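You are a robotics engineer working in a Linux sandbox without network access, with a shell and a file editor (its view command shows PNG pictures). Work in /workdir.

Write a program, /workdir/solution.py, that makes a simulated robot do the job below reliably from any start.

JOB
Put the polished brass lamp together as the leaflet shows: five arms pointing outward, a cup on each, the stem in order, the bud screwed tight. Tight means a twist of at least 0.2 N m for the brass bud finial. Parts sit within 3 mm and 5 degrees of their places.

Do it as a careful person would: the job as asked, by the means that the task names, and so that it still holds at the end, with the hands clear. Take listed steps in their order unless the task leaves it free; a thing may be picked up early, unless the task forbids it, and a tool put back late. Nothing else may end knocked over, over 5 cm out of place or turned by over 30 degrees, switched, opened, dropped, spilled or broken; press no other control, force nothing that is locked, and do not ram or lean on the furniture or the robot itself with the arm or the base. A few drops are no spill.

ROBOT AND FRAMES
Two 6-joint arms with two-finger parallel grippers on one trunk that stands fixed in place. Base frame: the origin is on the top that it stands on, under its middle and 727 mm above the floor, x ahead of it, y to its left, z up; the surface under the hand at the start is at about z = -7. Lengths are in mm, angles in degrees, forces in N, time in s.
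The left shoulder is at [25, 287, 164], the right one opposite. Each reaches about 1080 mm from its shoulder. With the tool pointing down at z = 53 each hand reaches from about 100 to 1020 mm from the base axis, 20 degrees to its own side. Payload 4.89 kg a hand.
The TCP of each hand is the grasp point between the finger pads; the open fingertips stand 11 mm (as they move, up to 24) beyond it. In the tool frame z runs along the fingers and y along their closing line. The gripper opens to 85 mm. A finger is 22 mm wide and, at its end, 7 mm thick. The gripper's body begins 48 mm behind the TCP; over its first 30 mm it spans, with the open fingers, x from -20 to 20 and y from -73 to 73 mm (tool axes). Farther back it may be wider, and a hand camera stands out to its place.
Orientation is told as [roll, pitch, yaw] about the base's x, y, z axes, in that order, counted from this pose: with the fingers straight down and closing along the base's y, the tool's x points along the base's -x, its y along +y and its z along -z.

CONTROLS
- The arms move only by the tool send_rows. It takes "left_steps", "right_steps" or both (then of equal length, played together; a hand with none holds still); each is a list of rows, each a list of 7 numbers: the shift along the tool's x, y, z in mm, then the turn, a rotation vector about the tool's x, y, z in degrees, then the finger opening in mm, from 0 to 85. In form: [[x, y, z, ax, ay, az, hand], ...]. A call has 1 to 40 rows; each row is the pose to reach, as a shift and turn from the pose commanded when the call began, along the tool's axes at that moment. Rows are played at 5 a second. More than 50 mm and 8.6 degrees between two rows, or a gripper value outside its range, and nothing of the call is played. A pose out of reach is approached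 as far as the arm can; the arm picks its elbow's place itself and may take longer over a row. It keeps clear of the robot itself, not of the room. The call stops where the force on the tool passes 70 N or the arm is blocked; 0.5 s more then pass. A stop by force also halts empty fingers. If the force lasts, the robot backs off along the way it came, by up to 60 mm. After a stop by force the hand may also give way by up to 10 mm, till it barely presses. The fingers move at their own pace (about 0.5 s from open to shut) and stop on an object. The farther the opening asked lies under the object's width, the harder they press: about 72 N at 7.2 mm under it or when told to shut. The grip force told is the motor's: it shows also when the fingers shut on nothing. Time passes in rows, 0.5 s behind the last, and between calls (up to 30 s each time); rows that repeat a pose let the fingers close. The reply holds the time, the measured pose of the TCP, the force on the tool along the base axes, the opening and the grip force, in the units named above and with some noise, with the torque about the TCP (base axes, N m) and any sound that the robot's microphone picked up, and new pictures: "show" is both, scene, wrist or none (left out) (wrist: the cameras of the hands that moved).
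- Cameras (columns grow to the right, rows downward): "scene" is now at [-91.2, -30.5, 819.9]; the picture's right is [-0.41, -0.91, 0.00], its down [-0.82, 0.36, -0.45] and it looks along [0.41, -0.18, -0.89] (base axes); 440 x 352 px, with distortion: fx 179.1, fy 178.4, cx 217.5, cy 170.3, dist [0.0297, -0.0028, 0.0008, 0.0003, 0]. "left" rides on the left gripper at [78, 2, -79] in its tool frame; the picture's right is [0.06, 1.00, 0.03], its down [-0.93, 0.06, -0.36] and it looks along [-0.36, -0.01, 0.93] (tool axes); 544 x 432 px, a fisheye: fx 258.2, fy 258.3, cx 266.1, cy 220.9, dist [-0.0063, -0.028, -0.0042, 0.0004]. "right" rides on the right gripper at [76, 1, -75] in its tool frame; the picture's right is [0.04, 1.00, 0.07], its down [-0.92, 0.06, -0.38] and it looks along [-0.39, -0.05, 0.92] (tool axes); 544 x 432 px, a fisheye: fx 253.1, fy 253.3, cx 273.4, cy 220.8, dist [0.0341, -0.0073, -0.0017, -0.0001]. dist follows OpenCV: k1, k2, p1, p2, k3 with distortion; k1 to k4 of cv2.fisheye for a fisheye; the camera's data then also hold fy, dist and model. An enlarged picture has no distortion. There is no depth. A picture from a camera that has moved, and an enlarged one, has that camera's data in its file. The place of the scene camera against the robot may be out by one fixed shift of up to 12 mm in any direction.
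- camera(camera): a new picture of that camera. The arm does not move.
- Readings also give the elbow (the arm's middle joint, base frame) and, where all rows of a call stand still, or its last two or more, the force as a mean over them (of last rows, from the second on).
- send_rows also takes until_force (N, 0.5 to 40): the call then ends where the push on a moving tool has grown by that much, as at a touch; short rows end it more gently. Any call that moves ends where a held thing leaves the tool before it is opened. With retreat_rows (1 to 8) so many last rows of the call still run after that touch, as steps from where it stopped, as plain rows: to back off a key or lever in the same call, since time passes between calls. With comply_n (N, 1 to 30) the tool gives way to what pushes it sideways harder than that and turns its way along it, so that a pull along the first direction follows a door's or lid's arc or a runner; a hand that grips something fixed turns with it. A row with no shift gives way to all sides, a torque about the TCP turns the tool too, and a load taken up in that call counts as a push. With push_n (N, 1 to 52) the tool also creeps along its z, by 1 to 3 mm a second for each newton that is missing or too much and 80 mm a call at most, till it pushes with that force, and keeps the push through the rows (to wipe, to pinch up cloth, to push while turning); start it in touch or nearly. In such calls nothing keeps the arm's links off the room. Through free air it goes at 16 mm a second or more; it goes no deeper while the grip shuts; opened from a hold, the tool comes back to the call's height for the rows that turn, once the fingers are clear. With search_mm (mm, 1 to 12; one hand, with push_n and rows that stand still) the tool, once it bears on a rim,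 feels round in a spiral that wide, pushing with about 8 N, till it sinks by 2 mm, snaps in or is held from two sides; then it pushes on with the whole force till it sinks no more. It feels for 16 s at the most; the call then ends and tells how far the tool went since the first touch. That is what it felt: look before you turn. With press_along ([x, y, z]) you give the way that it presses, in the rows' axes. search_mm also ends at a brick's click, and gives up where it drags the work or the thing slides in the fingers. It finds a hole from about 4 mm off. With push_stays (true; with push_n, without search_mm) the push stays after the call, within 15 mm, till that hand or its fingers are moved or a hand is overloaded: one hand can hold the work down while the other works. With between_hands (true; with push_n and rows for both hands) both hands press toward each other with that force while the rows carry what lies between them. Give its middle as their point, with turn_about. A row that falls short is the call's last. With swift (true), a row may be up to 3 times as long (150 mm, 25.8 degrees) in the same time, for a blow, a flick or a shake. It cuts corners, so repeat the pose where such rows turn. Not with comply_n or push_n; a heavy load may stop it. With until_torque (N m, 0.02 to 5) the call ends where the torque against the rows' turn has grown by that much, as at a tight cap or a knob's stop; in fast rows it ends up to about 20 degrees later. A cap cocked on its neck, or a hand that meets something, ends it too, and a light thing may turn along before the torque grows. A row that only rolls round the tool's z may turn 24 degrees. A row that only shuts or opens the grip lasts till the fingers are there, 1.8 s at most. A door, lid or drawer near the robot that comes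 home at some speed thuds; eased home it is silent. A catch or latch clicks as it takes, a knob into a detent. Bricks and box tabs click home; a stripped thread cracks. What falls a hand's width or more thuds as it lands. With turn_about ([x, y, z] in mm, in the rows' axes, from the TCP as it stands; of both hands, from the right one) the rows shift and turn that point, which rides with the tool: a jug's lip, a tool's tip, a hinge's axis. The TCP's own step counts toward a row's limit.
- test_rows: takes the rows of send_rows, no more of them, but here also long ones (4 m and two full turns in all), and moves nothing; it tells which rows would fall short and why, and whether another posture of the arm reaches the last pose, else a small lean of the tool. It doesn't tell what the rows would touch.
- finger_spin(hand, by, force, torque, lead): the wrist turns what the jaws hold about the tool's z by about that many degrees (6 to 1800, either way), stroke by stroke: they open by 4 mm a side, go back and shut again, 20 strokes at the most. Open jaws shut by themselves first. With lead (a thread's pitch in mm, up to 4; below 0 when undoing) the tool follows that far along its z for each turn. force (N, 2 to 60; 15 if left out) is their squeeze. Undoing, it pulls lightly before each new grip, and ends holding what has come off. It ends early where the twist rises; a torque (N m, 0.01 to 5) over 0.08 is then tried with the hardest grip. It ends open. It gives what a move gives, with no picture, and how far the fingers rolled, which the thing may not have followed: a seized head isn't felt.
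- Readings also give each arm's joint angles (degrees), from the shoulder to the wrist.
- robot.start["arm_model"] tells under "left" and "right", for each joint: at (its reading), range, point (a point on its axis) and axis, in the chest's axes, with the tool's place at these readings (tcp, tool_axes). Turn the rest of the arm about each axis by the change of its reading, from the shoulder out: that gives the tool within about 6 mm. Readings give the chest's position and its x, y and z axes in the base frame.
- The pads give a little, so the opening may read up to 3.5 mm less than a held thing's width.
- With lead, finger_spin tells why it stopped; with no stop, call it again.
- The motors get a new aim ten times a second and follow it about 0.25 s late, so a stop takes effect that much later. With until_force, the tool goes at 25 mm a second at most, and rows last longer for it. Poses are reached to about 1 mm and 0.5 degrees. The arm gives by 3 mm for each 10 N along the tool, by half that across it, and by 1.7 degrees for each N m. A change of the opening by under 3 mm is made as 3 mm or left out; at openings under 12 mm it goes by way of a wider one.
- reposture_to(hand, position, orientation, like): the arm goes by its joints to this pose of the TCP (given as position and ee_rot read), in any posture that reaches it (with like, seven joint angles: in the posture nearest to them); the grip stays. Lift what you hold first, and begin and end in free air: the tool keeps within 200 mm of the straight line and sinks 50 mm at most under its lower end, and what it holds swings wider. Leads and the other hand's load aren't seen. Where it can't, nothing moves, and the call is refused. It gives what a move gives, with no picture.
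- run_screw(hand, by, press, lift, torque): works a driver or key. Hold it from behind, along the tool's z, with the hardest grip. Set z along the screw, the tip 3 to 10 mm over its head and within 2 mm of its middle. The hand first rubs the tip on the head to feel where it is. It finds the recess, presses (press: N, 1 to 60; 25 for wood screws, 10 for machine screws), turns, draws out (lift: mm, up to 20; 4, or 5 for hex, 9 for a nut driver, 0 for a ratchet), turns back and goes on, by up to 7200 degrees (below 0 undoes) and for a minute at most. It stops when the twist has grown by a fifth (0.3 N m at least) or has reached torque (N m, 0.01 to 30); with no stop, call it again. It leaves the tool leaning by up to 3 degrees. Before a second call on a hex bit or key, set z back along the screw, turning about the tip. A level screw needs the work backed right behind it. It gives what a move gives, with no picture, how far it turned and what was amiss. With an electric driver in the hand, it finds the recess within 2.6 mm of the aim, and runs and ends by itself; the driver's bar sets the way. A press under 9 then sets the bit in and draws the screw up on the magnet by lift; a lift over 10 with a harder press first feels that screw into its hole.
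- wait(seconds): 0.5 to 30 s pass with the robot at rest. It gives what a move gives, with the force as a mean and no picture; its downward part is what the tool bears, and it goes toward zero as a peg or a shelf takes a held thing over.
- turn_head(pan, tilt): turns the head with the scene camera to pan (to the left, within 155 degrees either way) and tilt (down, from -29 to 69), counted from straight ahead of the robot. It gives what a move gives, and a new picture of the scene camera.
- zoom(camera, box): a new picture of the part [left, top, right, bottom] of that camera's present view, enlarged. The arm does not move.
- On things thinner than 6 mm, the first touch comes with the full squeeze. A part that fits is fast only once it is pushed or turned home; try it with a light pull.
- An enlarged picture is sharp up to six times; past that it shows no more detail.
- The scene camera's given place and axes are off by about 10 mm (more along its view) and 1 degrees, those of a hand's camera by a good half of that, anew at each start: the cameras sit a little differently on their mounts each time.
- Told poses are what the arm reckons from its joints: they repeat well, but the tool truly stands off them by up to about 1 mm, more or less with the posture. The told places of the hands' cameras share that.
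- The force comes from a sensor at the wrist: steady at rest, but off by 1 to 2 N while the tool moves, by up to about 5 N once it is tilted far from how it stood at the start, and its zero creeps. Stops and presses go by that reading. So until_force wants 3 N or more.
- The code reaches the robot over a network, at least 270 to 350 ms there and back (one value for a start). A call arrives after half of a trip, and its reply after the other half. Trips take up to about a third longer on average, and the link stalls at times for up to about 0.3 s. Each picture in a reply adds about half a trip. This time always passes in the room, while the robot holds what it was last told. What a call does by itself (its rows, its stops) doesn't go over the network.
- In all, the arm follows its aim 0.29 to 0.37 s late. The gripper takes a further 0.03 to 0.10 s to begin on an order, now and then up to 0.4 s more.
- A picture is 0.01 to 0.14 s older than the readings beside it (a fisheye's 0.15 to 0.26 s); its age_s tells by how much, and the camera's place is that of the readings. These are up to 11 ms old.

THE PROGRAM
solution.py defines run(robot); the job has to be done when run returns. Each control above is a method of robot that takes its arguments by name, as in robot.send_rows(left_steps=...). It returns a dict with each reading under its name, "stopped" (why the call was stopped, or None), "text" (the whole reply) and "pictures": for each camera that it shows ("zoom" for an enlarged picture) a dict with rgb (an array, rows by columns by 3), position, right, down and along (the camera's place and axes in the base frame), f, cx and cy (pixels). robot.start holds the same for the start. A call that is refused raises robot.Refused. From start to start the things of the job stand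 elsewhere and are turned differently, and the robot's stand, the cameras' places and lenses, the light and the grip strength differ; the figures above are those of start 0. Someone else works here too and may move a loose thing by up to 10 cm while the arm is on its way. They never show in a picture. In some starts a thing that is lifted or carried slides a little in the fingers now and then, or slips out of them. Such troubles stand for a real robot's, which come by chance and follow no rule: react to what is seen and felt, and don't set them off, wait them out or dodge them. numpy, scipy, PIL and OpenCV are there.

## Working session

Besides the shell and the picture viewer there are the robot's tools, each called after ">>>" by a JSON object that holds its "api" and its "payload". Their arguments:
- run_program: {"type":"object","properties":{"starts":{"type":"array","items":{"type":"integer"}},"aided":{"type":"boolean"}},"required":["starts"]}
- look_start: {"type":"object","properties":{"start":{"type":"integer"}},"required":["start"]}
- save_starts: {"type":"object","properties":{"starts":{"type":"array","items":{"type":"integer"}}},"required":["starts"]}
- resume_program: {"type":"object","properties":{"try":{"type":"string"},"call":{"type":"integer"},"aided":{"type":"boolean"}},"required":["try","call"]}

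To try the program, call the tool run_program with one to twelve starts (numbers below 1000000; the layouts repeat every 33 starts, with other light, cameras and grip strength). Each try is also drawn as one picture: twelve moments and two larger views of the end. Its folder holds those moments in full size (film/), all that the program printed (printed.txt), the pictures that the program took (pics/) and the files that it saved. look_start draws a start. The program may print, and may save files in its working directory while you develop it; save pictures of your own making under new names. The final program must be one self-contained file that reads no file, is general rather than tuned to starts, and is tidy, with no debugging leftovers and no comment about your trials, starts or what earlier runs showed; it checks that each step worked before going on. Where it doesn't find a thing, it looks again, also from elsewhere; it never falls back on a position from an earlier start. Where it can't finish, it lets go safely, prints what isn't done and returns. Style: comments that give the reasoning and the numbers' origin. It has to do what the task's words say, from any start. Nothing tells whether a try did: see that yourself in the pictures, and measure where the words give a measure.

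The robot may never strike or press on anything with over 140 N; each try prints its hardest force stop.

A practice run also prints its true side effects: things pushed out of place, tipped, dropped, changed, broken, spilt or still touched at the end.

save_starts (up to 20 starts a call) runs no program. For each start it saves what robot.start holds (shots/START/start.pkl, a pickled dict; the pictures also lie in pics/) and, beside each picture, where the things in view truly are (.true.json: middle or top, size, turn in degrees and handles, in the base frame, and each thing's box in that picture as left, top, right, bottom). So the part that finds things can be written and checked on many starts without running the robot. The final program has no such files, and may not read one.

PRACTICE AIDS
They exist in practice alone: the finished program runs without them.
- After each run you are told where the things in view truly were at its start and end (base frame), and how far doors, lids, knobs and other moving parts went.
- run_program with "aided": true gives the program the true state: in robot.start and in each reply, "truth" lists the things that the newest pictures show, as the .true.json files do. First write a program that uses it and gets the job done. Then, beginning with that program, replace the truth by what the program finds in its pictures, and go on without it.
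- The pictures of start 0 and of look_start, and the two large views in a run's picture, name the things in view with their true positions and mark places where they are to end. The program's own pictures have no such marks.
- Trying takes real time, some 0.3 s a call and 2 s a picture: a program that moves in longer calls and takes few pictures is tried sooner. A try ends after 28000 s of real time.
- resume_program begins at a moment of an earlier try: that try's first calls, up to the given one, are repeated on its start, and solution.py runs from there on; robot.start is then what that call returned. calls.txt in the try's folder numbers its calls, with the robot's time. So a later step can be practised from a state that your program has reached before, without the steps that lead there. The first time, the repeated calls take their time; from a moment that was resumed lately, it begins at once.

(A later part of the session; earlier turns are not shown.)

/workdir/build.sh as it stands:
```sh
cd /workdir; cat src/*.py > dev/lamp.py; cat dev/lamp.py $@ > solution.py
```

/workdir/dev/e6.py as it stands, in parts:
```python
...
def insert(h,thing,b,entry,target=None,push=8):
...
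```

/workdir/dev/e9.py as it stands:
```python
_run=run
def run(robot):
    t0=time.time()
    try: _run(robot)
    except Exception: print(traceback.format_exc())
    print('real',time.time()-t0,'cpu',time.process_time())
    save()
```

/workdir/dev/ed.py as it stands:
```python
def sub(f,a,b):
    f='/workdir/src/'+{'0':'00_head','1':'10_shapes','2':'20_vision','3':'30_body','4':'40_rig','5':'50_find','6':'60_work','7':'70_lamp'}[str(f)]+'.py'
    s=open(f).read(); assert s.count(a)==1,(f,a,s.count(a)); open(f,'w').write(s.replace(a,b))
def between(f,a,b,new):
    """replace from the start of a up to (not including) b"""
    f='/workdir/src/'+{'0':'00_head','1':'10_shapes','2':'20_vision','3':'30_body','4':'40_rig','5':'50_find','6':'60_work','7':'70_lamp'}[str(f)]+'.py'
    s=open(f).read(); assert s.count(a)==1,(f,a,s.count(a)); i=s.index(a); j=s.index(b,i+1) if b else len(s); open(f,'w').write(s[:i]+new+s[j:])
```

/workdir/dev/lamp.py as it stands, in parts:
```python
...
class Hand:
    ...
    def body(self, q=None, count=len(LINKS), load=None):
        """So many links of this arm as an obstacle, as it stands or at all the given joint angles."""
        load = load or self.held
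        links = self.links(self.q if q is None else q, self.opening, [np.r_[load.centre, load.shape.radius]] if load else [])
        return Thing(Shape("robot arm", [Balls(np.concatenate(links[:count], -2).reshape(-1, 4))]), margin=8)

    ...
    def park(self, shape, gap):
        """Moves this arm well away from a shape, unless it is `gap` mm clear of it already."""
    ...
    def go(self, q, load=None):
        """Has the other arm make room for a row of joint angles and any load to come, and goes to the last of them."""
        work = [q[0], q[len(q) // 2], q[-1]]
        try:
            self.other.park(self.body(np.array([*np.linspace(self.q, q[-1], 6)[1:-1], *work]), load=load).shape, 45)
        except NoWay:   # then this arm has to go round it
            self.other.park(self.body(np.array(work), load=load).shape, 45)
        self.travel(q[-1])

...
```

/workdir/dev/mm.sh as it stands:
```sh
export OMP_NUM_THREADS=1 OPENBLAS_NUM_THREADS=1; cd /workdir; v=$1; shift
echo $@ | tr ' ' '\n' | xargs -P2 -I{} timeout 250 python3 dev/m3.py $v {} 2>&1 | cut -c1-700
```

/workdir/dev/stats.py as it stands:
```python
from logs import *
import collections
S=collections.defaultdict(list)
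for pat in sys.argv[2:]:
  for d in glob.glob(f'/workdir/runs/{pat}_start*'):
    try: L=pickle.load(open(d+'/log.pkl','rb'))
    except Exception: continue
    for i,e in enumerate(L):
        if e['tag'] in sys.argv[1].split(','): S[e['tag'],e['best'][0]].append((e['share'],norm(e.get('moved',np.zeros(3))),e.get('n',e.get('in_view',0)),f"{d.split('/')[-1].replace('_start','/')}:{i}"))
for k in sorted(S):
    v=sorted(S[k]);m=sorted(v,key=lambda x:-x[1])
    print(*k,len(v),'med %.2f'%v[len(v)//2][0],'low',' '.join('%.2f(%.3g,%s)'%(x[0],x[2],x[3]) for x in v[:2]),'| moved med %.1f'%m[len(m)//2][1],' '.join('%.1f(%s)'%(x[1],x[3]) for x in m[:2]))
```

```bash
cd /workdir && python3 - <<'E'
import sys; sys.path.insert(0,'dev')
from ed import *
sub(4,'''        except NoWay:   # then this arm has to go round it
''','''        except NoWay:   # then this arm gets out of its way first, and goes round it
            with contextlib.suppress(NoWay):
                self.park(self.other.body().shape, 100)
''')
E
sed -i "s|try: L=pickle.load(open(d+'/log.pkl','rb'))|try: L=load(d.split('/')[-1])|" dev/stats.py
sh build.sh dev/aid.py dev/e9.py; sh dev/mm.sh v 15 48 81 63; python3 dev/stats.py held,again,lamp,pin,placed,side 037 | cut -c1-170
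```

```text
15 ok 17 90s - lbud43 FOOT [  60. -300.] larm26 rarm26 larm26 larm27 larm26 rbell38 lball38 lcolum20 rbowl15 rcolla0 rbud0 [  60. -300.] rcup0 rcup0 lcup0 rcup0 rcup15
48 ok 17 97s - lbud23 FOOT [  10. -220.] larm26 rarm26 larm27 larm26 larm26 rbell38 lball38 rcolum40 rbowl15 rcolla0 rbud0 ('left', [0, 0, 90, 90, 89, 0], ([], 'self', 60, 'low', 317), [30, -30, 65, 35, 90, 0], ([], 'self', 60, 'low', 442), 'other', [65, 51, 46, 97, 90, 50]) [  10. -220.] lcup0 rcup0 rcup0 rcup15 lcup15
81 ok 17 63s - rbud33 FOOT [  30. -260.] larm26 rarm26 larm26 larm27 larm26 rbell38 lball38 rcolum40 rbowl15 rcolla0 rbud0 [  30. -260.] rcup0 lcup0 rcup0 rcup0 rcup15
63 ok 17 76s - FOOT [ -20. -210.] larm26 rarm27 rarm26 rarm44 larm26 lbell38 lball38 rcolum20 rbowl0 rcolla30 rbud58 rbud0 [ -20. -210.] lcup0 rcup0 rcup15 lcup15 rcup45
again arm 69 med 0.71 low 0.02(1,037/345:166) 0.03(1,037/345:168) | moved med 1.0 3.1(037/72:77) 3.0(037/345:117)
again ball 20 med 0.87 low 0.28(1,037/351:99) 0.76(1,037/72:45) | moved med 0.7 2.1(037/341:62) 2.1(037/345:225)
again bell 14 med 0.89 low 0.82(1,037/343:96) 0.82(1,037/72:107) | moved med 0.6 1.7(037/72:107) 1.4(037/350:88)
again bowl 14 med 0.81 low 0.62(1,037/72:136) 0.67(1,037/343:120) | moved med 0.5 1.1(037/345:248) 1.1(037/351:116)
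again bud 29 med 0.87 low 0.40(1,037/342:130) 0.74(1,037/346:124) | moved med 0.6 2.2(037/342:130) 1.7(037/72:154)
again collar 12 med 0.89 low 0.85(1,037/72:143) 0.86(1,037/350:122) | moved med 0.8 1.7(037/341:139) 1.1(037/347:110)
again column 13 med 0.85 low 0.74(1,037/72:129) 0.80(1,037/343:113) | moved med 0.4 1.5(037/350:107) 0.9(037/348:121)
again cup 65 med 0.87 low 0.68(1,037/72:185) 0.69(1,037/349:255) | moved med 0.7 2.8(037/343:197) 2.6(037/349:255)
held arm 64 med 0.59 low 0.22(0,037/72:89) 0.34(0,037/347:45) | moved med 0.5 2.7(037/342:51) 2.3(037/343:81)
held ball 17 med 0.85 low 0.71(0,037/350:102) 0.74(0,037/72:47) | moved med 0.8 1.6(037/72:47) 1.2(037/347:91)
held bell 14 med 0.80 low 0.61(0,037/72:109) 0.71(0,037/343:98) | moved med 0.7 1.0(037/343:98) 1.0(037/348:98)
held bowl 12 med 0.79 low 0.72(0,037/72:138) 0.74(0,037/349:197) | moved med 0.6 1.3(037/347:105) 1.1(037/348:136)
held bud 28 med 0.81 low 0.51(0,037/72:156) 0.73(0,037/350:131) | moved med 0.6 1.0(037/345:48) 1.0(037/350:44)
held collar 12 med 0.84 low 0.75(0,037/346:119) 0.76(0,037/72:145) | moved med 0.5 0.7(037/349:204) 0.7(037/343:135)
held column 14 med 0.85 low 0.74(0,037/72:131) 0.76(0,037/346:99) | moved med 0.5 1.2(037/343:115) 1.0(037/342:108)
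held cup 64 med 0.79 low 0.54(0,037/349:257) 0.56(0,037/343:174) | moved med 0.6 2.0(037/72:187) 1.5(037/72:166)
lamp foot 133 med 0.80 low 0.55(228,037/72:81) 0.60(180,037/72:90) | moved med 0.4 2.2(037/348:158) 2.2(037/347:85)
pin arm 59 med 0.74 low 0.58(82,037/72:167) 0.60(146,037/72:188) | moved med 0.8 2.0(037/350:149) 1.9(037/72:174)
placed arm 60 med 0.74 low 0.52(144,037/72:105) 0.58(154,037/345:202) | moved med 0.9 2.1(037/351:70) 1.8(037/351:54)
placed ball 12 med 0.86 low 0.79(73,037/72:127) 0.81(73,037/343:111) | moved med 0.5 1.0(037/348:119) 1.0(037/72:127)
placed bell 12 med 0.79 low 0.66(128,037/350:94) 0.70(121,037/72:114) | moved med 0.5 0.8(037/344:89) 0.8(037/350:94)
placed bowl 12 med 0.79 low 0.71(219,037/346:115) 0.72(221,037/343:131) | moved med 0.6 1.1(037/347:108) 1.1(037/348:142)
placed collar 12 med 0.87 low 0.64(86,037/72:148) 0.78(86,037/346:122) | moved med 0.4 0.9(037/349:207) 0.6(037/343:149)
placed column 12 med 0.84 low 0.70(141,037/346:102) 0.73(160,037/343:118) | moved med 0.5 0.8(037/345:246) 0.8(037/72:134)
placed cup 59 med 0.86 low 0.65(204,037/346:173) 0.72(181,037/346:143) | moved med 0.5 1.0(037/341:186) 1.0(037/343:170)
side arm 59 med 0.73 low 0.46(129,037/345:206) 0.53(168,037/72:79) | moved med 1.1 2.5(037/72:55) 2.3(037/72:63)
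```

```bash
cd /workdir && ls && cat build.sh && sh build.sh dev/aid.py dev/e9.py && wc -l solution.py src/*.py && ls -d [0-9]* run* tries* 2>/dev/null | tail
```

```text
__pycache__
build.sh
dev
lst.py
lst2.py
mont.py
pics
runs
shots
solution.py
src
start0
cd /workdir; cat src/*.py > dev/lamp.py; cat dev/lamp.py $@ > solution.py
  2266 solution.py
    90 src/00_head.py
   234 src/10_shapes.py
   222 src/20_vision.py
   102 src/30_body.py
   451 src/40_rig.py
   357 src/50_find.py
   439 src/60_work.py
   313 src/70_lamp.py
  4474 total
runs
```

>>> {"api": "run_program", "payload": {"starts": [352,353,354,355,356,357,358,359,360,361,362,345]}}

```text
start 352: the program ran to its end; ended at 1310 s after 447 calls; force stops 0; side effects: none; picture: runs/039_start352/film.png
truly, at the start (base frame, mm): branch lamp foot middle [247.0, -57.0, 134.0], turned -70.0 degrees; brass lamp arm middle [108.0, 122.0, 38.0], turned 102.0 degrees; brass lamp arm middle [163.0, 133.0, 38.0], turned 102.0 degrees; brass lamp arm middle [218.0, 144.0, 38.0], turned 102.0 degrees; brass lamp arm middle [272.0, 156.0, 38.0], turned 102.0 degrees; brass lamp arm middle [327.0, 167.0, 38.0], turned 102.0 degrees; small oil cup middle [73.0, 226.0, 14.0], turned -63.0 degrees; small oil cup middle [47.0, 80.0, 7.0], turned 93.0 degrees; small oil cup middle [108.0, 2.0, 14.0], turned -103.0 degrees; small oil cup middle [434.0, -190.0, 14.0], turned -11.0 degrees; small oil cup middle [184.0, 250.0, 14.0], turned 46.0 degrees; brass bell piece middle [188.0, -341.0, 14.0], turned -104.0 degrees; brass ball piece middle [287.0, 323.0, 15.0], turned -53.0 degrees; brass column middle [215.0, -230.0, 27.0], turned -14.0 degrees; large oil bowl middle [467.0, -331.0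, 18.0], turned 101.0 degrees; brass collar middle [390.0, -444.0, 9.0], turned 5.0 degrees
truly, at the end (base frame, mm): branch lamp foot middle [247.0, -57.0, 134.0], turned -70.0 degrees; brass lamp arm middle [204.0, -3.0, 102.0], turned 128.0 degrees; brass lamp arm middle [314.0, -76.0, 102.0], turned -16.0 degrees; brass lamp arm middle [250.0, -127.0, 102.0], turned -88.0 degrees; brass lamp arm middle [182.0, -82.0, 102.0], turned -160.0 degrees; brass lamp arm middle [285.0, 0.0, 102.0], turned 56.0 degrees; small oil cup middle [149.0, -94.0, 129.0], turned -159.0 degrees; small oil cup middle [182.0, 25.0, 129.0], turned 13.0 degrees; small oil cup middle [252.0, -163.0, 129.0], turned -46.0 degrees; small oil cup middle [348.0, -86.0, 129.0], turned 74.0 degrees; small oil cup middle [305.0, 30.0, 129.0], turned -141.0 degrees; brass bell piece middle [247.0, -58.0, 112.0], turned -89.0 degrees; brass ball piece middle [247.0, -58.0, 139.0], turned 72.0 degrees; brass column middle [247.0, -57.0, 179.0], turned -168.0 degrees; large oil bowl middle [247.0, -58.0, 221.0], turned 156.0 degrees; brass collar middle [247.0, -57.0, 246.0], turned 90.0 degrees

start 353: the program ran to its end; ended at 1289 s after 483 calls; force stops 0; side effects: none; picture: runs/039_start353/film.png
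truly, at the start (base frame, mm): branch lamp foot middle [293.0, 82.0, 141.0], turned 175.0 degrees; brass lamp arm middle [239.0, 322.0, 45.0], turned 82.0 degrees; brass lamp arm middle [294.0, 314.0, 45.0], turned 82.0 degrees; brass lamp arm middle [349.0, 307.0, 45.0], turned 82.0 degrees; brass lamp arm middle [405.0, 299.0, 45.0], turned 82.0 degrees; brass lamp arm middle [460.0, 291.0, 45.0], turned 82.0 degrees; small oil cup middle [167.0, -305.0, 21.0], turned -23.0 degrees; small oil cup middle [358.0, 423.0, 21.0], turned 120.0 degrees; small oil cup middle [250.0, 467.0, 21.0], turned -139.0 degrees; small oil cup middle [165.0, 268.0, 14.0], turned 150.0 degrees; small oil cup middle [348.0, 184.0, 21.0], turned 47.0 degrees; brass bell piece middle [478.0, 369.0, 21.0], turned 20.0 degrees; brass ball piece middle [527.0, -71.0, 13.0], turned -164.0 degrees; brass column middle [158.0, -115.0, 34.0], turned 114.0 degrees; large oil bowl middle [415.0, -217.0, 25.0], turned -127.0 degrees; brass collar middle [327.0, -307.0, 16.0], turned -159.0 degrees
truly, at the end (base frame, mm): branch lamp foot middle [293.0, 82.0, 141.0], turned 175.0 degrees; brass lamp arm middle [299.0, 152.0, 109.0], turned 85.0 degrees; brass lamp arm middle [329.0, 22.0, 109.0], turned -59.0 degrees; brass lamp arm middle [248.0, 30.0, 109.0], turned -131.0 degrees; brass lamp arm middle [229.0, 109.0, 109.0], turned 157.0 degrees; brass lamp arm middle [361.0, 98.0, 109.0], turned 13.0 degrees; small oil cup middle [302.0, 187.0, 136.0], turned -27.0 degrees; small oil cup middle [348.0, -8.0, 136.0], turned -179.0 degrees; small oil cup middle [396.0, 105.0, 136.0], turned -95.0 degrees; small oil cup middle [224.0, 3.0, 136.0], turned -138.0 degrees; small oil cup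 middle [196.0, 123.0, 136.0], turned 5.0 degrees; brass bell piece middle [293.0, 83.0, 119.0], turned -30.0 degrees; brass ball piece middle [293.0, 83.0, 146.0], turned 59.0 degrees; brass column middle [293.0, 82.0, 186.0], turned 65.0 degrees; large oil bowl middle [293.0, 82.0, 229.0], turned -73.0 degrees; brass collar middle [293.0, 82.0, 254.0], turned -146.0 degrees

start 354: the program ran to its end; ended at 1169 s after 414 calls; force stops 0; side effects: none; picture: runs/039_start354/film.png
truly, at the start (base frame, mm): branch lamp foot middle [211.0, -56.0, 141.0], turned -105.0 degrees; brass lamp arm middle [216.0, 110.0, 44.0], turned 94.0 degrees; brass lamp arm middle [272.0, 113.0, 44.0], turned 94.0 degrees; brass lamp arm middle [328.0, 117.0, 44.0], turned 94.0 degrees; brass lamp arm middle [384.0, 120.0, 45.0], turned 94.0 degrees; brass lamp arm middle [440.0, 124.0, 45.0], turned 94.0 degrees; small oil cup middle [71.0, 198.0, 11.0], turned 124.0 degrees; small oil cup middle [451.0, 250.0, 20.0], turned 171.0 degrees; small oil cup middle [421.0, -172.0, 20.0], turned -8.0 degrees; small oil cup middle [321.0, 14.0, 20.0], turned 69.0 degrees; small oil cup middle [350.0, 211.0, 20.0], turned -132.0 degrees; brass bell piece middle [198.0, -377.0, 17.0], turned -105.0 degrees; brass ball piece middle [252.0, 292.0, 21.0], turned -42.0 degrees; brass column middle [212.0, -221.0, 33.0], turned 132.0 degrees; large oil bowl middle [372.0, -487.0, 24.0], turned -37.0 degrees; brass collar middle [481.0, -396.0, 15.0], turned 60.0 degrees
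truly, at the end (base frame, mm): branch lamp foot middle [211.0, -56.0, 140.0], turned -105.0 degrees; brass lamp arm middle [255.0, -110.0, 109.0], turned -51.0 degrees; brass lamp arm middle [174.0, -115.0, 109.0], turned -123.0 degrees; brass lamp arm middle [276.0, -31.0, 109.0], turned 21.0 degrees; brass lamp arm middle [144.0, -38.0, 109.0], turned 165.0 degrees; brass lamp arm middle [207.0, 13.0, 109.0], turned 93.0 degrees; small oil cup middle [110.0, -29.0, 136.0], turned 106.0 degrees; small oil cup middle [155.0, -145.0, 136.0], turned -132.0 degrees; small oil cup middle [278.0, -138.0, 136.0], turned 1.0 degrees; small oil cup middle [205.0, 49.0, 136.0], turned 22.0 degrees; small oil cup middle [310.0, -18.0, 136.0], turned -141.0 degrees; brass bell piece middle [211.0, -56.0, 118.0], turned -48.0 degrees; brass ball piece middle [211.0, -56.0, 145.0], turned 90.0 degrees; brass column middle [211.0, -56.0, 185.0], turned 175.0 degrees; large oil bowl middle [211.0, -56.0, 228.0], turned 24.0 degrees; brass collar middle [211.0, -56.0, 253.0], turned 131.0 degrees

start 355: the program ran to its end; ended at 1064 s after 382 calls; force stops 0; side effects: none; picture: runs/039_start355/film.png
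truly, at the start (base frame, mm): branch lamp foot middle [337.0, -51.0, 141.0], turned 3.0 degrees; brass lamp arm middle [171.0, 108.0, 45.0], turned 101.0 degrees; brass lamp arm middle [226.0, 118.0, 45.0], turned 101.0 degrees; brass lamp arm middle [281.0, 129.0, 45.0], turned 101.0 degrees; brass lamp arm middle [336.0, 140.0, 45.0], turned 101.0 degrees; brass lamp arm middle [391.0, 151.0, 45.0], turned 101.0 degrees; small oil cup middle [39.0, 211.0, 12.0], turned 145.0 degrees; small oil cup middle [355.0, 312.0, 21.0], turned -123.0 degrees; small oil cup middle [287.0, 216.0, 21.0], turned -71.0 degrees; small oil cup middle [327.0, -453.0, 21.0], turned -159.0 degrees; small oil cup middle [388.0, 245.0, 21.0], turned -56.0 degrees; brass bell piece middle [222.0, 299.0, 21.0], turned 132.0 degrees; brass ball piece middle [526.0, -51.0, 13.0], turned -18.0 degrees; brass column middle [251.0, -305.0, 34.0], turned -106.0 degrees; large oil bowl middle [403.0, -416.0, 25.0], turned -102.0 degrees; brass collar middle [328.0, -370.0, 16.0], turned 177.0 degrees
truly, at the end (base frame, mm): branch lamp foot middle [337.0, -51.0, 141.0], turned 3.0 degrees; brass lamp arm middle [293.0, 3.0, 109.0], turned 129.0 degrees; brass lamp arm middle [272.0, -76.0, 109.0], turned -159.0 degrees; brass lamp arm middle [341.0, -121.0, 109.0], turned -87.0 degrees; brass lamp arm middle [404.0, -69.0, 109.0], turned -15.0 degrees; brass lamp arm middle [375.0, 7.0, 109.0], turned 57.0 degrees; small oil cup middle [271.0, 32.0, 136.0], turned 137.0 degrees; small oil cup middle [440.0, -79.0, 136.0], turned 122.0 degrees; small oil cup middle [239.0, -89.0, 136.0], turned -100.0 degrees; small oil cup middle [396.0, 37.0, 136.0], turned -163.0 degrees; small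 oil cup middle [342.0, -157.0, 136.0], turned 57.0 degrees; brass bell piece middle [338.0, -51.0, 119.0], turned -132.0 degrees; brass ball piece middle [337.0, -51.0, 146.0], turned -3.0 degrees; brass column middle [337.0, -51.0, 186.0], turned 48.0 degrees; large oil bowl middle [337.0, -51.0, 229.0], turned -46.0 degrees; brass collar middle [337.0, -51.0, 254.0], turned -128.0 degrees

start 356: the program ran to its end; ended at 1198 s after 423 calls; force stops 0; side effects: none; picture: runs/039_start356/film.png
truly, at the start (base frame, mm): branch lamp foot middle [296.0, -141.0, 134.0], turned -131.0 degrees; brass lamp arm middle [163.0, 103.0, 38.0], turned 104.0 degrees; brass lamp arm middle [218.0, 117.0, 38.0], turned 104.0 degrees; brass lamp arm middle [272.0, 131.0, 38.0], turned 104.0 degrees; brass lamp arm middle [326.0, 145.0, 38.0], turned 104.0 degrees; brass lamp arm middle [380.0, 159.0, 38.0], turned 104.0 degrees; small oil cup middle [34.0, 200.0, 4.0], turned -82.0 degrees; small oil cup middle [236.0, 27.0, 13.0], turned 165.0 degrees; small oil cup middle [173.0, 3.0, 13.0], turned -74.0 degrees; small oil cup middle [169.0, 315.0, 7.0], turned -165.0 degrees; small oil cup middle [367.0, 273.0, 13.0], turned 20.0 degrees; brass bell piece middle [211.0, -395.0, 4.0], turned -23.0 degrees; brass ball piece middle [547.0, -93.0, 5.0], turned 169.0 degrees; brass column middle [384.0, -432.0, 26.0], turned 167.0 degrees; large oil bowl middle [522.0, -314.0, 17.0], turned -1.0 degrees; brass collar middle [391.0, -364.0, 8.0], turned 168.0 degrees
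truly, at the end (base frame, mm): branch lamp foot middle [297.0, -141.0, 134.0], turned -131.0 degrees; brass lamp arm middle [237.0, -177.0, 102.0], turned -149.0 degrees; brass lamp arm middle [312.0, -209.0, 102.0], turned -77.0 degrees; brass lamp arm middle [366.0, -148.0, 102.0], turned -5.0 degrees; brass lamp arm middle [325.0, -77.0, 102.0], turned 67.0 degrees; brass lamp arm middle [245.0, -95.0, 102.0], turned 139.0 degrees; small oil cup middle [339.0, -44.0, 129.0], turned 95.0 degrees; small oil cup middle [402.0, -151.0, 129.0], turned 80.0 degrees; small oil cup middle [207.0, -195.0, 129.0], turned 77.0 degrees; small oil cup middle [218.0, -71.0, 128.0], turned -162.0 degrees; small oil cup middle [320.0, -244.0, 129.0], turned 72.0 degrees; brass bell piece middle [296.0, -142.0, 111.0], turned -121.0 degrees; brass ball piece middle [297.0, -141.0, 138.0], turned 172.0 degrees; brass column middle [297.0, -141.0, 178.0], turned -138.0 degrees; large oil bowl middle [297.0, -141.0, 221.0], turned 24.0 degrees; brass bud finial middle [297.0, -141.0, 286.0], turned 159.0 degrees

start 357: the program ran to its end; ended at 1117 s after 407 calls; force stops 0; side effects: none; picture: runs/039_start357/film.png
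truly, at the start (base frame, mm): branch lamp foot middle [347.0, -36.0, 138.0], turned -102.0 degrees; brass lamp arm middle [219.0, 164.0, 42.0], turned 95.0 degrees; brass lamp arm middle [275.0, 168.0, 42.0], turned 95.0 degrees; brass lamp arm middle [331.0, 173.0, 42.0], turned 95.0 degrees; brass lamp arm middle [387.0, 178.0, 42.0], turned 95.0 degrees; brass lamp arm middle [442.0, 183.0, 42.0], turned 95.0 degrees; small oil cup middle [65.0, 246.0, 8.0], turned -8.0 degrees; small oil cup middle [487.0, -193.0, 17.0], turned 82.0 degrees; small oil cup middle [268.0, 255.0, 17.0], turned -36.0 degrees; small oil cup middle [336.0, 331.0, 17.0], turned -173.0 degrees; small oil cup middle [433.0, 280.0, 17.0], turned 82.0 degrees; brass bell piece middle [260.0, -301.0, 17.0], turned -95.0 degrees; brass ball piece middle [357.0, 268.0, 18.0], turned 92.0 degrees; brass column middle [364.0, -282.0, 30.0], turned -7.0 degrees; large oil bowl middle [437.0, -391.0, 21.0], turned -54.0 degrees; brass collar middle [244.0, 28.0, 12.0], turned 99.0 degrees
truly, at the end (base frame, mm): branch lamp foot middle [347.0, -36.0, 138.0], turned -102.0 degrees; brass lamp arm middle [411.0, -8.0, 106.0], turned 24.0 degrees; brass lamp arm middle [393.0, -87.0, 106.0], turned -48.0 degrees; brass lamp arm middle [312.0, -95.0, 106.0], turned -120.0 degrees; brass lamp arm middle [279.0, -21.0, 106.0], turned 168.0 degrees; brass lamp arm middle [340.0, 34.0, 106.0], turned 96.0 degrees; small oil cup middle [337.0, 69.0, 133.0], turned -162.0 degrees; small oil cup middle [294.0, -127.0, 133.0], turned 41.0 degrees; small oil cup middle [444.0, 6.0, 133.0], turned 148.0 degrees; small oil cup middle [244.0, -13.0, 133.0], turned 125.0 degrees; small oil cup middle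 [418.0, -114.0, 133.0], turned 73.0 degrees; brass bell piece middle [347.0, -36.0, 115.0], turned -40.0 degrees; brass ball piece middle [347.0, -36.0, 142.0], turned 86.0 degrees; brass column middle [346.0, -35.0, 182.0], turned 27.0 degrees; large oil bowl middle [347.0, -35.0, 225.0], turned 21.0 degrees; brass collar middle [347.0, -36.0, 250.0], turned 83.0 degrees

start 358: the program ran to its end; ended at 1237 s after 454 calls; force stops 0; side effects: none; picture: runs/039_start358/film.png
truly, at the start (base frame, mm): branch lamp foot middle [341.0, 19.0, 138.0], turned -93.0 degrees; brass lamp arm middle [212.0, 231.0, 42.0], turned 91.0 degrees; brass lamp arm middle [268.0, 232.0, 42.0], turned 91.0 degrees; brass lamp arm middle [324.0, 233.0, 42.0], turned 91.0 degrees; brass lamp arm middle [380.0, 234.0, 42.0], turned 91.0 degrees; brass lamp arm middle [436.0, 235.0, 42.0], turned 91.0 degrees; small oil cup middle [141.0, 326.0, 11.0], turned -127.0 degrees; small oil cup middle [254.0, 385.0, 17.0], turned -5.0 degrees; small oil cup middle [212.0, 99.0, 17.0], turned -128.0 degrees; small oil cup middle [230.0, -246.0, 17.0], turned 49.0 degrees; small oil cup middle [369.0, 316.0, 17.0], turned 159.0 degrees; brass bell piece middle [329.0, 397.0, 17.0], turned -46.0 degrees; brass ball piece middle [493.0, -80.0, 13.0], turned 122.0 degrees; brass column middle [288.0, -392.0, 30.0], turned -159.0 degrees; large oil bowl middle [474.0, -265.0, 21.0], turned -63.0 degrees; brass collar middle [184.0, 22.0, 12.0], turned 130.0 degrees
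truly, at the end (base frame, mm): branch lamp foot middle [342.0, 20.0, 138.0], turned -93.0 degrees; brass lamp arm middle [323.0, 87.0, 106.0], turned 105.0 degrees; brass lamp arm middle [272.0, 23.0, 106.0], turned 177.0 degrees; brass lamp arm middle [317.0, -45.0, 106.0], turned -111.0 degrees; brass lamp arm middle [396.0, -23.0, 106.0], turned -39.0 degrees; brass lamp arm middle [400.0, 58.0, 106.0], turned 33.0 degrees; small oil cup middle [314.0, 122.0, 133.0], turned 79.0 degrees; small oil cup middle [430.0, 78.0, 133.0], turned 59.0 degrees; small oil cup middle [305.0, -79.0, 133.0], turned -76.0 degrees; small oil cup middle [236.0, 24.0, 133.0], turned 156.0 degrees; small oil cup middle [425.0, -46.0, 133.0], turned 91.0 degrees; brass bell piece middle [342.0, 20.0, 115.0], turned 65.0 degrees; brass ball piece middle [342.0, 21.0, 142.0], turned 9.0 degrees; brass column middle [342.0, 20.0, 182.0], turned -176.0 degrees; large oil bowl middle [342.0, 20.0, 225.0], turned -41.0 degrees; brass collar middle [341.0, 21.0, 250.0], turned 142.0 degrees

start 359: the program ran to its end; ended at 1139 s after 392 calls; force stops 0; side effects: none; picture: runs/039_start359/film.png
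truly, at the start (base frame, mm): branch lamp foot middle [330.0, 3.0, 138.0], turned -75.0 degrees; brass lamp arm middle [225.0, 238.0, 43.0], turned 92.0 degrees; brass lamp arm middle [281.0, 240.0, 42.0], turned 92.0 degrees; brass lamp arm middle [337.0, 241.0, 42.0], turned 92.0 degrees; brass lamp arm middle [393.0, 243.0, 42.0], turned 92.0 degrees; brass lamp arm middle [449.0, 244.0, 42.0], turned 92.0 degrees; small oil cup middle [200.0, 411.0, 18.0], turned 76.0 degrees; small oil cup middle [230.0, 96.0, 18.0], turned -135.0 degrees; small oil cup middle [365.0, 348.0, 18.0], turned 115.0 degrees; small oil cup middle [473.0, 361.0, 18.0], turned -137.0 degrees; small oil cup middle [323.0, 118.0, 18.0], turned 94.0 degrees; brass bell piece middle [152.0, -227.0, 9.0], turned 112.0 degrees; brass ball piece middle [529.0, -163.0, 10.0], turned 148.0 degrees; brass column middle [365.0, -384.0, 31.0], turned -79.0 degrees; large oil bowl middle [408.0, -305.0, 22.0], turned 86.0 degrees; brass collar middle [241.0, -145.0, 13.0], turned -17.0 degrees
truly, at the end (base frame, mm): branch lamp foot middle [330.0, 2.0, 138.0], turned -75.0 degrees; brass lamp arm middle [292.0, 61.0, 106.0], turned 123.0 degrees; brass lamp arm middle [395.0, -23.0, 107.0], turned -21.0 degrees; brass lamp arm middle [326.0, -67.0, 106.0], turned -93.0 degrees; brass lamp arm middle [263.0, -16.0, 106.0], turned -165.0 degrees; brass lamp arm middle [374.0, 57.0, 107.0], turned 51.0 degrees; small oil cup middle [273.0, 91.0, 133.0], turned -61.0 degrees; small oil cup middle [396.0, 84.0, 133.0], turned 66.0 degrees; small oil cup middle [428.0, -36.0, 133.0], turned -6.0 degrees; small oil cup middle [325.0, -103.0, 133.0], turned -65.0 degrees; small oil cup middle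 [228.0, -25.0, 133.0], turned 168.0 degrees; brass bell piece middle [329.0, 3.0, 116.0], turned -47.0 degrees; brass ball piece middle [330.0, 3.0, 143.0], turned 157.0 degrees; brass column middle [330.0, 2.0, 183.0], turned -9.0 degrees; large oil bowl middle [329.0, 3.0, 226.0], turned 134.0 degrees; brass collar middle [330.0, 2.0, 251.0], turned -8.0 degrees

start 360: the program ran to its end; ended at 1376 s after 498 calls; force stops 0; side effects: none; picture: runs/039_start360/film.png
truly, at the start (base frame, mm): branch lamp foot middle [224.0, -141.0, 134.0], turned -163.0 degrees; brass lamp arm middle [182.0, 70.0, 38.0], turned 96.0 degrees; brass lamp arm middle [237.0, 76.0, 38.0], turned 98.0 degrees; brass lamp arm middle [293.0, 82.0, 38.0], turned 96.0 degrees; brass lamp arm middle [349.0, 88.0, 38.0], turned 96.0 degrees; brass lamp arm middle [405.0, 94.0, 38.0], turned 96.0 degrees; small oil cup middle [74.0, 187.0, 5.0], turned -25.0 degrees; small oil cup middle [247.0, -504.0, 14.0], turned -80.0 degrees; small oil cup middle [313.0, -28.0, 14.0], turned 2.0 degrees; small oil cup middle [351.0, 184.0, 14.0], turned 116.0 degrees; small oil cup middle [397.0, -169.0, 14.0], turned 178.0 degrees; brass bell piece middle [270.0, 202.0, 14.0], turned -157.0 degrees; brass ball piece middle [334.0, 245.0, 15.0], turned -162.0 degrees; brass column middle [246.0, -384.0, 27.0], turned 124.0 degrees; large oil bowl middle [391.0, -459.0, 18.0], turned 179.0 degrees; brass collar middle [215.0, -281.0, 9.0], turned 127.0 degrees
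truly, at the end (base frame, mm): branch lamp foot middle [295.0, -129.0, 134.0], turned -163.0 degrees; brass lamp arm middle [352.0, -89.0, 102.0], turned 35.0 degrees; brass lamp arm middle [351.0, -170.0, 102.0], turned -37.0 degrees; brass lamp arm middle [274.0, -62.0, 102.0], turned 107.0 degrees; small oil cup middle [380.0, -191.0, 129.0], turned 59.0 degrees; small oil cup middle [382.0, -68.0, 129.0], turned 6.0 degrees; small oil cup middle [190.0, -128.0, 129.0], turned 51.0 degrees; small oil cup middle [264.0, -27.0, 129.0], turned 16.0 degrees; brass bell piece middle [295.0, -129.0, 112.0], turned 175.0 degrees; brass ball piece middle [295.0, -128.0, 139.0], turned -20.0 degrees; brass column middle [295.0, -128.0, 179.0], turned -134.0 degrees; large oil bowl middle [295.0, -128.0, 221.0], turned -118.0 degrees; brass collar middle [295.0, -129.0, 246.0], turned 99.0 degrees; brass bud finial middle [295.0, -129.0, 286.0], turned -98.0 degrees; brass lamp leaflet middle [553.0, 194.0, 124.0], turned -83.0 degrees

start 361: the program ran to its end; ended at 1364 s after 479 calls; force stops 0; side effects: none; picture: runs/039_start361/film.png
truly, at the start (base frame, mm): branch lamp foot middle [316.0, -115.0, 137.0], turned -13.0 degrees; brass lamp arm middle [192.0, 109.0, 40.0], turned 101.0 degrees; brass lamp arm middle [247.0, 119.0, 40.0], turned 101.0 degrees; brass lamp arm middle [302.0, 130.0, 40.0], turned 101.0 degrees; brass lamp arm middle [357.0, 140.0, 40.0], turned 101.0 degrees; brass lamp arm middle [412.0, 150.0, 41.0], turned 101.0 degrees; small oil cup middle [61.0, 154.0, 7.0], turned -149.0 degrees; small oil cup middle [228.0, 287.0, 16.0], turned 37.0 degrees; small oil cup middle [153.0, -16.0, 10.0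], turned -95.0 degrees; small oil cup middle [310.0, -503.0, 16.0], turned -63.0 degrees; small oil cup middle [281.0, 297.0, 16.0], turned -176.0 degrees; brass bell piece middle [390.0, 310.0, 16.0], turned 135.0 degrees; brass ball piece middle [561.0, -24.0, 8.0], turned -52.0 degrees; brass column middle [509.0, -451.0, 29.0], turned -27.0 degrees; large oil bowl middle [531.0, -367.0, 20.0], turned -171.0 degrees; brass collar middle [389.0, -328.0, 11.0], turned 162.0 degrees
truly, at the end (base frame, mm): branch lamp foot middle [316.0, -115.0, 137.0], turned -13.0 degrees; brass lamp arm middle [247.0, -121.0, 105.0], turned -175.0 degrees; brass lamp arm middle [300.0, -183.0, 105.0], turned -103.0 degrees; brass lamp arm middle [376.0, -151.0, 105.0], turned -31.0 degrees; brass lamp arm middle [369.0, -70.0, 105.0], turned 41.0 degrees; brass lamp arm middle [290.0, -51.0, 105.0], turned 113.0 degrees; small oil cup middle [396.0, -47.0, 132.0], turned -119.0 degrees; small oil cup middle [407.0, -170.0, 132.0], turned 44.0 degrees; small oil cup middle [276.0, -17.0, 132.0], turned -62.0 degrees; small oil cup middle [211.0, -123.0, 132.0], turned 50.0 degrees; small oil cup middle [292.0, -218.0, 132.0], turned -131.0 degrees; brass bell piece middle [316.0, -115.0, 114.0], turned -50.0 degrees; brass ball piece middle [317.0, -115.0, 141.0], turned 64.0 degrees; large oil bowl middle [317.0, -116.0, 224.0], turned -131.0 degrees; brass collar middle [317.0, -116.0, 249.0], turned -162.0 degrees; brass bud finial middle [316.0, -115.0, 289.0], turned 40.0 degrees

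start 362: the program ran to its end; ended at 1485 s after 520 calls; force stops 0; side effects: none; picture: runs/039_start362/film.png
truly, at the start (base frame, mm): branch lamp foot middle [342.0, -131.0, 140.0], turned 0.0 degrees; brass lamp arm middle [158.0, 114.0, 45.0], turned 101.0 degrees; brass lamp arm middle [213.0, 125.0, 44.0], turned 101.0 degrees; brass lamp arm middle [268.0, 136.0, 44.0], turned 101.0 degrees; brass lamp arm middle [323.0, 147.0, 45.0], turned 101.0 degrees; brass lamp arm middle [378.0, 158.0, 44.0], turned 101.0 degrees; small oil cup middle [33.0, 140.0, 11.0], turned -77.0 degrees; small oil cup middle [155.0, 329.0, 11.0], turned -7.0 degrees; small oil cup middle [328.0, 305.0, 20.0], turned 17.0 degrees; small oil cup middle [300.0, -423.0, 20.0], turned -137.0 degrees; small oil cup middle [315.0, 244.0, 20.0], turned -105.0 degrees; brass bell piece middle [203.0, 36.0, 20.0], turned 48.0 degrees; brass ball piece middle [458.0, -189.0, 21.0], turned -112.0 degrees; brass column middle [359.0, -447.0, 33.0], turned -88.0 degrees; large oil bowl middle [236.0, -331.0, 24.0], turned -24.0 degrees; brass collar middle [359.0, -272.0, 15.0], turned 76.0 degrees
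truly, at the end (base frame, mm): branch lamp foot middle [343.0, -131.0, 140.0], turned 0.0 degrees; brass lamp arm middle [302.0, -75.0, 109.0], turned 126.0 degrees; brass lamp arm middle [384.0, -75.0, 109.0], turned 54.0 degrees; brass lamp arm middle [343.0, -201.0, 109.0], turned -90.0 degrees; brass lamp arm middle [409.0, -153.0, 109.0], turned -18.0 degrees; brass lamp arm middle [277.0, -152.0, 109.0], turned -162.0 degrees; small oil cup middle [242.0, -163.0, 135.0], turned 180.0 degrees; small oil cup middle [405.0, -46.0, 135.0], turned 108.0 degrees; small oil cup middle [444.0, -164.0, 135.0], turned -100.0 degrees; small oil cup middle [281.0, -46.0, 135.0], turned -161.0 degrees; small oil cup middle [343.0, -236.0, 135.0], turned -64.0 degrees; brass bell piece middle [342.0, -131.0, 118.0], turned 156.0 degrees; brass ball piece middle [343.0, -131.0, 145.0], turned -118.0 degrees; brass column middle [343.0, -131.0, 185.0], turned -106.0 degrees; large oil bowl middle [343.0, -131.0, 228.0], turned -132.0 degrees; brass collar middle [343.0, -131.0, 253.0], turned 119.0 degrees

start 345: the program ran to its end; ended at 1269 s after 450 calls; force stops 0; side effects: none; picture: runs/039_start345/film.png
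truly, at the start (base frame, mm): branch lamp foot middle [299.0, -200.0, 139.0], turned -106.0 degrees; brass lamp arm middle [211.0, 82.0, 44.0], turned 89.0 degrees; brass lamp arm middle [267.0, 81.0, 44.0], turned 89.0 degrees; brass lamp arm middle [323.0, 80.0, 44.0], turned 89.0 degrees; brass lamp arm middle [379.0, 79.0, 44.0], turned 89.0 degrees; brass lamp arm middle [435.0, 77.0, 44.0], turned 89.0 degrees; small oil cup middle [187.0, 167.0, 19.0], turned -108.0 degrees; small oil cup middle [269.0, 241.0, 19.0], turned -160.0 degrees; small oil cup middle [439.0, 173.0, 19.0], turned 105.0 degrees; small oil cup middle [286.0, -36.0, 19.0], turned 129.0 degrees; small oil cup middle [243.0, -532.0, 19.0], turned -106.0 degrees; brass bell piece middle [441.0, -357.0, 19.0], turned -133.0 degrees; brass ball piece middle [363.0, 216.0, 20.0], turned 119.0 degrees; brass column middle [171.0, -358.0, 32.0], turned 39.0 degrees; large oil bowl middle [307.0, -406.0, 23.0], turned -31.0 degrees; brass collar middle [428.0, -470.0, 14.0], turned -26.0 degrees
truly, at the end (base frame, mm): branch lamp foot middle [365.0, -200.0, 139.0], turned -106.0 degrees; brass lamp arm middle [363.0, -130.0, 108.0], turned 92.0 degrees; brass lamp arm middle [431.0, -176.0, 108.0], turned 20.0 degrees; brass lamp arm middle [409.0, -254.0, 108.0], turned -52.0 degrees; brass lamp arm middle [327.0, -258.0, 108.0], turned -124.0 degrees; brass lamp arm middle [298.0, -181.0, 108.0], turned 164.0 degrees; small oil cup middle [431.0, -282.0, 134.0], turned -109.0 degrees; small oil cup middle [464.0, -163.0, 134.0], turned -150.0 degrees; small oil cup middle [307.0, -288.0, 134.0], turned 131.0 degrees; small oil cup middle [264.0, -172.0, 134.0], turned 143.0 degrees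; small oil cup middle [361.0, -95.0, 134.0], turned -4.0 degrees; brass bell piece middle [365.0, -200.0, 117.0], turned 68.0 degrees; brass ball piece middle [366.0, -199.0, 144.0], turned -111.0 degrees; brass column middle [365.0, -200.0, 184.0], turned 31.0 degrees; large oil bowl middle [365.0, -200.0, 227.0], turned 38.0 degrees; brass collar middle [365.0, -199.0, 252.0], turned 15.0 degrees
```

```bash
cd /workdir && cat dev/show.sh; sh dev/show.sh 039 2>&1 | cut -c1-220 | head -150; for d in runs/039_start*; do echo $d; tail -n 2 $d/printed.txt | cut -c1-200; done
```

```text
# usage: show.sh RUN [pattern]
for d in /workdir/runs/$1_start*; do echo "== ${d##*/}"; grep -E "${2:-STOP s|Error|Trouble|together|Giving|^The |leant|sound|heard|^real}" $d/notes.txt | cut -c1-${3:-160} | uniq -c | sed 's/^ *1 //' | head -${4:-14}; done
== 039_start345
Trouble: the fingers shut to 0 mm, which is not the bowl's width.
The lamp is together.
real 2346.0227262973785 cpu 191.527552665
real rss 228
== 039_start352
The lamp is together.
real 2266.5635347366333 cpu 143.809538403
real rss 226
== 039_start353
Trouble: the arm lies otherwise than was thought.
The lamp is together.
real 2333.7567298412323 cpu 157.635286471
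real rss 216
== 039_start354
Trouble: no free way for the left arm.
The lamp is together.
real 2155.316332578659 cpu 176.018012334
real rss 199
== 039_start355
The lamp is together.
real 1901.8283107280731 cpu 113.84409578
real rss 196
== 039_start356
Trouble: zoom was refused: the op, or a key or number that it needs.
The lamp is together.
real 2145.677665948868 cpu 148.200857272
real rss 228
== 039_start357
Trouble: the fingers shut to 0 mm, which is not the bowl's width.
The lamp is together.
real 2043.3820033073425 cpu 127.205547374
real rss 196
== 039_start358
The lamp is together.
real 2275.8957283496857 cpu 175.089341382
real rss 217
== 039_start359
The lamp is together.
real 2048.8654837608337 cpu 145.945728537
real rss 199
== 039_start360
Trouble: the fingers shut to 0 mm, which is not the bud's width.
The lamp is together.
real 3064.910343170166 cpu 239.856507016
real rss 228
== 039_start361
Trouble: the fingers shut to 0 mm, which is not the ball's width.
The lamp is together.
real 2402.1827833652496 cpu 241.354350954
real rss 196
== 039_start362
Trouble: the fingers shut to 0 mm, which is not the bud's width.
   STOP send_rows stopped in row 10 (left hand): the held thing left the tool; the commanded pose is now the measured one
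Trouble: the bud slipped out of the fingers.
The lamp is together.
real 2499.0401232242584 cpu 136.604389911
real rss 227
runs/039_start345
runs/039_start352
runs/039_start353
runs/039_start354
runs/039_start355
runs/039_start356
runs/039_start357
runs/039_start358
runs/039_start359
runs/039_start360
runs/039_start361
runs/039_start362
```

```bash
cd /workdir && grep -n -B12 -A6 "zoom was refused" runs/039_start356/notes.txt | cut -c1-260; echo ------; grep -n "zoom" src/*.py | cut -c1-200; cat dev/e9.py; cat dev/aid.py
```

```text
18-17 75s whole spot=[406.55 -349.43 8.37]
19-18 75s glint score=0.177 busy=0.177 yellow=0.824
20-19 75s recognise place=[365.59 -432.05 14.37] best=column [384.0 -431.4 0.4 t0.0 h0.0] share=0.836 proof=61.3 rival=12 in_view=1 propped=False
21-20 75s glint score=0.16 busy=0.16 yellow=0.817
22-21 75s recognise place=[391.11 -365.09 14.37] best=collar [391.5 -364.2 0.4 t0.0 h0.0] share=0.854 proof=38.2 rival=1.33 in_view=1 propped=False
23-22 75s glint score=0.0817 busy=0.0817 yellow=1.01
24-23 75s recognise place=[520.11 -314.20 14.37] best=bowl [522.3 -313.6 0.4 t0.0 h-0.0] share=0.864 proof=86.9 rival=0 in_view=1 propped=False
25-24 75s glint score=0.071 busy=0.071 yellow=0.769
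26-25 75s recognise place=[195.74 -397.73 5.37] best=bell [211.1 -395.5 -8.6 t0.0 h0.0] share=0.877 proof=59 rival=12.7 in_view=1 propped=False
27-26 75s glint score=0.0626 busy=0.0626 yellow=1.2
28-27 75s recognise place=[199.02 -278.29 5.37] best=bud [254.0 -283.2 14.4 t90.5 h96.6] share=0.867 proof=56.1 rival=0 in_view=1 propped=False
29-28 75s glint score=0.041 busy=0.0444 yellow=0.531
30:Trouble: zoom was refused: the op, or a key or number that it needs.
31-29 101s whole spot=[367.82 -359.44 8.37]
32-30 104s whole spot=[222.60 202.08 8.37]
33-31 104s glint score=0.104 busy=0.104 yellow=0.859
34-32 104s recognise place=[167.73 314.60 5.37] best=cup [171.2 304.6 1.1 t62.2 h139.0] share=0.814 proof=45.6 rival=0 in_view=1 propped=False
35-33 104s glint score=0.103 busy=0.103 yellow=0.891
36-34 104s recognise place=[17.23 200.88 5.37] best=cup [34.1 200.7 -8.6 t0.0 h-0.0] share=0.883 proof=80.3 rival=8.45 in_view=1 propped=False
------
src/40_rig.py:127:    def zoom(self, camera, whole, point, radius):
src/40_rig.py:132:        return self.call("zoom", camera=camera, box=[*map(int, low), *map(int, high)])["pictures"]["zoom"]
src/40_rig.py:445:            picture = self.rig.zoom(self.side, whole, point, radius)
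_run=run
def run(robot):
    t0=time.time()
    try: _run(robot)
    except Exception: print(traceback.format_exc())
    print('real',time.time()-t0,'cpu',time.process_time())
    save()

# ---- development only
import pickle,time,traceback
np.set_printoptions(precision=2,suppress=True,linewidth=170)
import builtins
OUT=[]
def print(*a,**k):
    if not OUT: OUT.append(open('notes.txt','w'))
    builtins.print(*a,**k,file=OUT[0],flush=True)
LOG=[];LOGF=[];RIG=[None]
KIND={'branch lamp foot':FOOT,'brass lamp arm':BRANCH,'small oil cup':CUP,'brass bell piece':BELL,'brass ball piece':BALL,'brass column':COLUMN,'large oil bowl':BOWL,'brass collar':COLLAR,'brass bud finial':BUD}
def from_truth(rig,truth):
    if isinstance(truth,dict): truth=truth['things']
    C=np.array([a['centre'] for a in truth if 'arm' in a['name']]);d=C[-1]-C[0]
    z0=[t for t in truth if 'foot' in t['name']][0]['foot_top_z'][0]
    rig.set_bench(pose([*C.mean(0)[:2],z0],rot(heading(d)*UP)))
    for t in truth:
        s=KIND.get(t['name'])
        if s is None: continue
        R=rot((t['yaw']-18*(s is FOOT))*UP)
        if s is BRANCH: R=rig.bench[:3,:3]@rot(90*UP)@rot(t['tilt']*EY)
        rig.things.append(Thing(s,pose(t['centre'],R)@pose(-s.centre),0 if t['tilt']<6 else 15))
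def brief(v):
    if isinstance(v,tuple): return ' '.join(map(brief,v))
    if isinstance(v,np.ndarray) and v.shape==(4,4): return '[%.1f %.1f %.1f t%.1f h%.1f]'%(*v[:3,3],angle(v[:3,2],UP),heading(v[:,0]))
    if isinstance(v,np.ndarray): return '['+' '.join('%.2f'%x for x in v.ravel())+']'
    if isinstance(v,(float,np.floating)): return '%.3g'%v
    return str(v)
def note(tag,view=None,**k):
    rig=RIG[0];e=dict(tag=tag,**k)
    if view is not None:
        e.update(pic={**view.picture,'rgb':cv2.imencode('.png',view.rgb)[1]},mount=inv(view.told)@view.T,bench=rig.bench,
          things=[(t.shape.name,t.T) for t in rig.things],reading={a:b for a,b in rig.reading.items() if a not in('pictures','text','arm_model')},truth=TRUTH[0],
          held={h.side:h.held and (h.held.shape.name,h.held.T) for h in rig.hands})
    if not LOG: LOGF.append(open('log.pkl','wb'))
    pickle.dump(e,LOGF[0]);LOGF[0].flush();LOG.append(0);print(len(LOG)-1,'%.0fs'%rig.reading['time'],tag,' '.join(f'{a}={brief(b)}' for a,b in k.items()))
CAP=[3000];TRUTH=[None];_call=Rig.call;_init=Rig.__init__
def call(self,control,**a):
    if self.reading['time']>CAP[0]: raise RuntimeError('time cap')
    r=_call(self,control,**a)
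    if r.get('pictures'): TRUTH[0]=r.get('truth')
    if r.get('stopped') and 'as much as was asked' not in r['stopped']: print('   STOP',control,r['stopped'][:150])
    for l in r.get('text','').split('\n'):
        if 'sound' in l or 'heard' in l or 'leant' in l: print('   ',l)
    return r
def init(self,robot): RIG[0]=self;_init(self,robot)
Rig.call=call;Rig.__init__=init
def save(): import resource;print('real rss',resource.getrusage(0).ru_maxrss//1024)
def say(h,tag=''):
    r=h.rig.reading
    print(tag,'t',r['time'],h.T[:3,3],h.read('ee_rot'),'F',h.read('ft_force'),'M',h.read('wrist_torque'),'gap',h.read('finger_gap'),h.read('finger_force'),'|',r['stopped'],[l for l in r['text'].split('\n') if not l.startswith(('left_','right_','chest','head','time','stopped'))])
```

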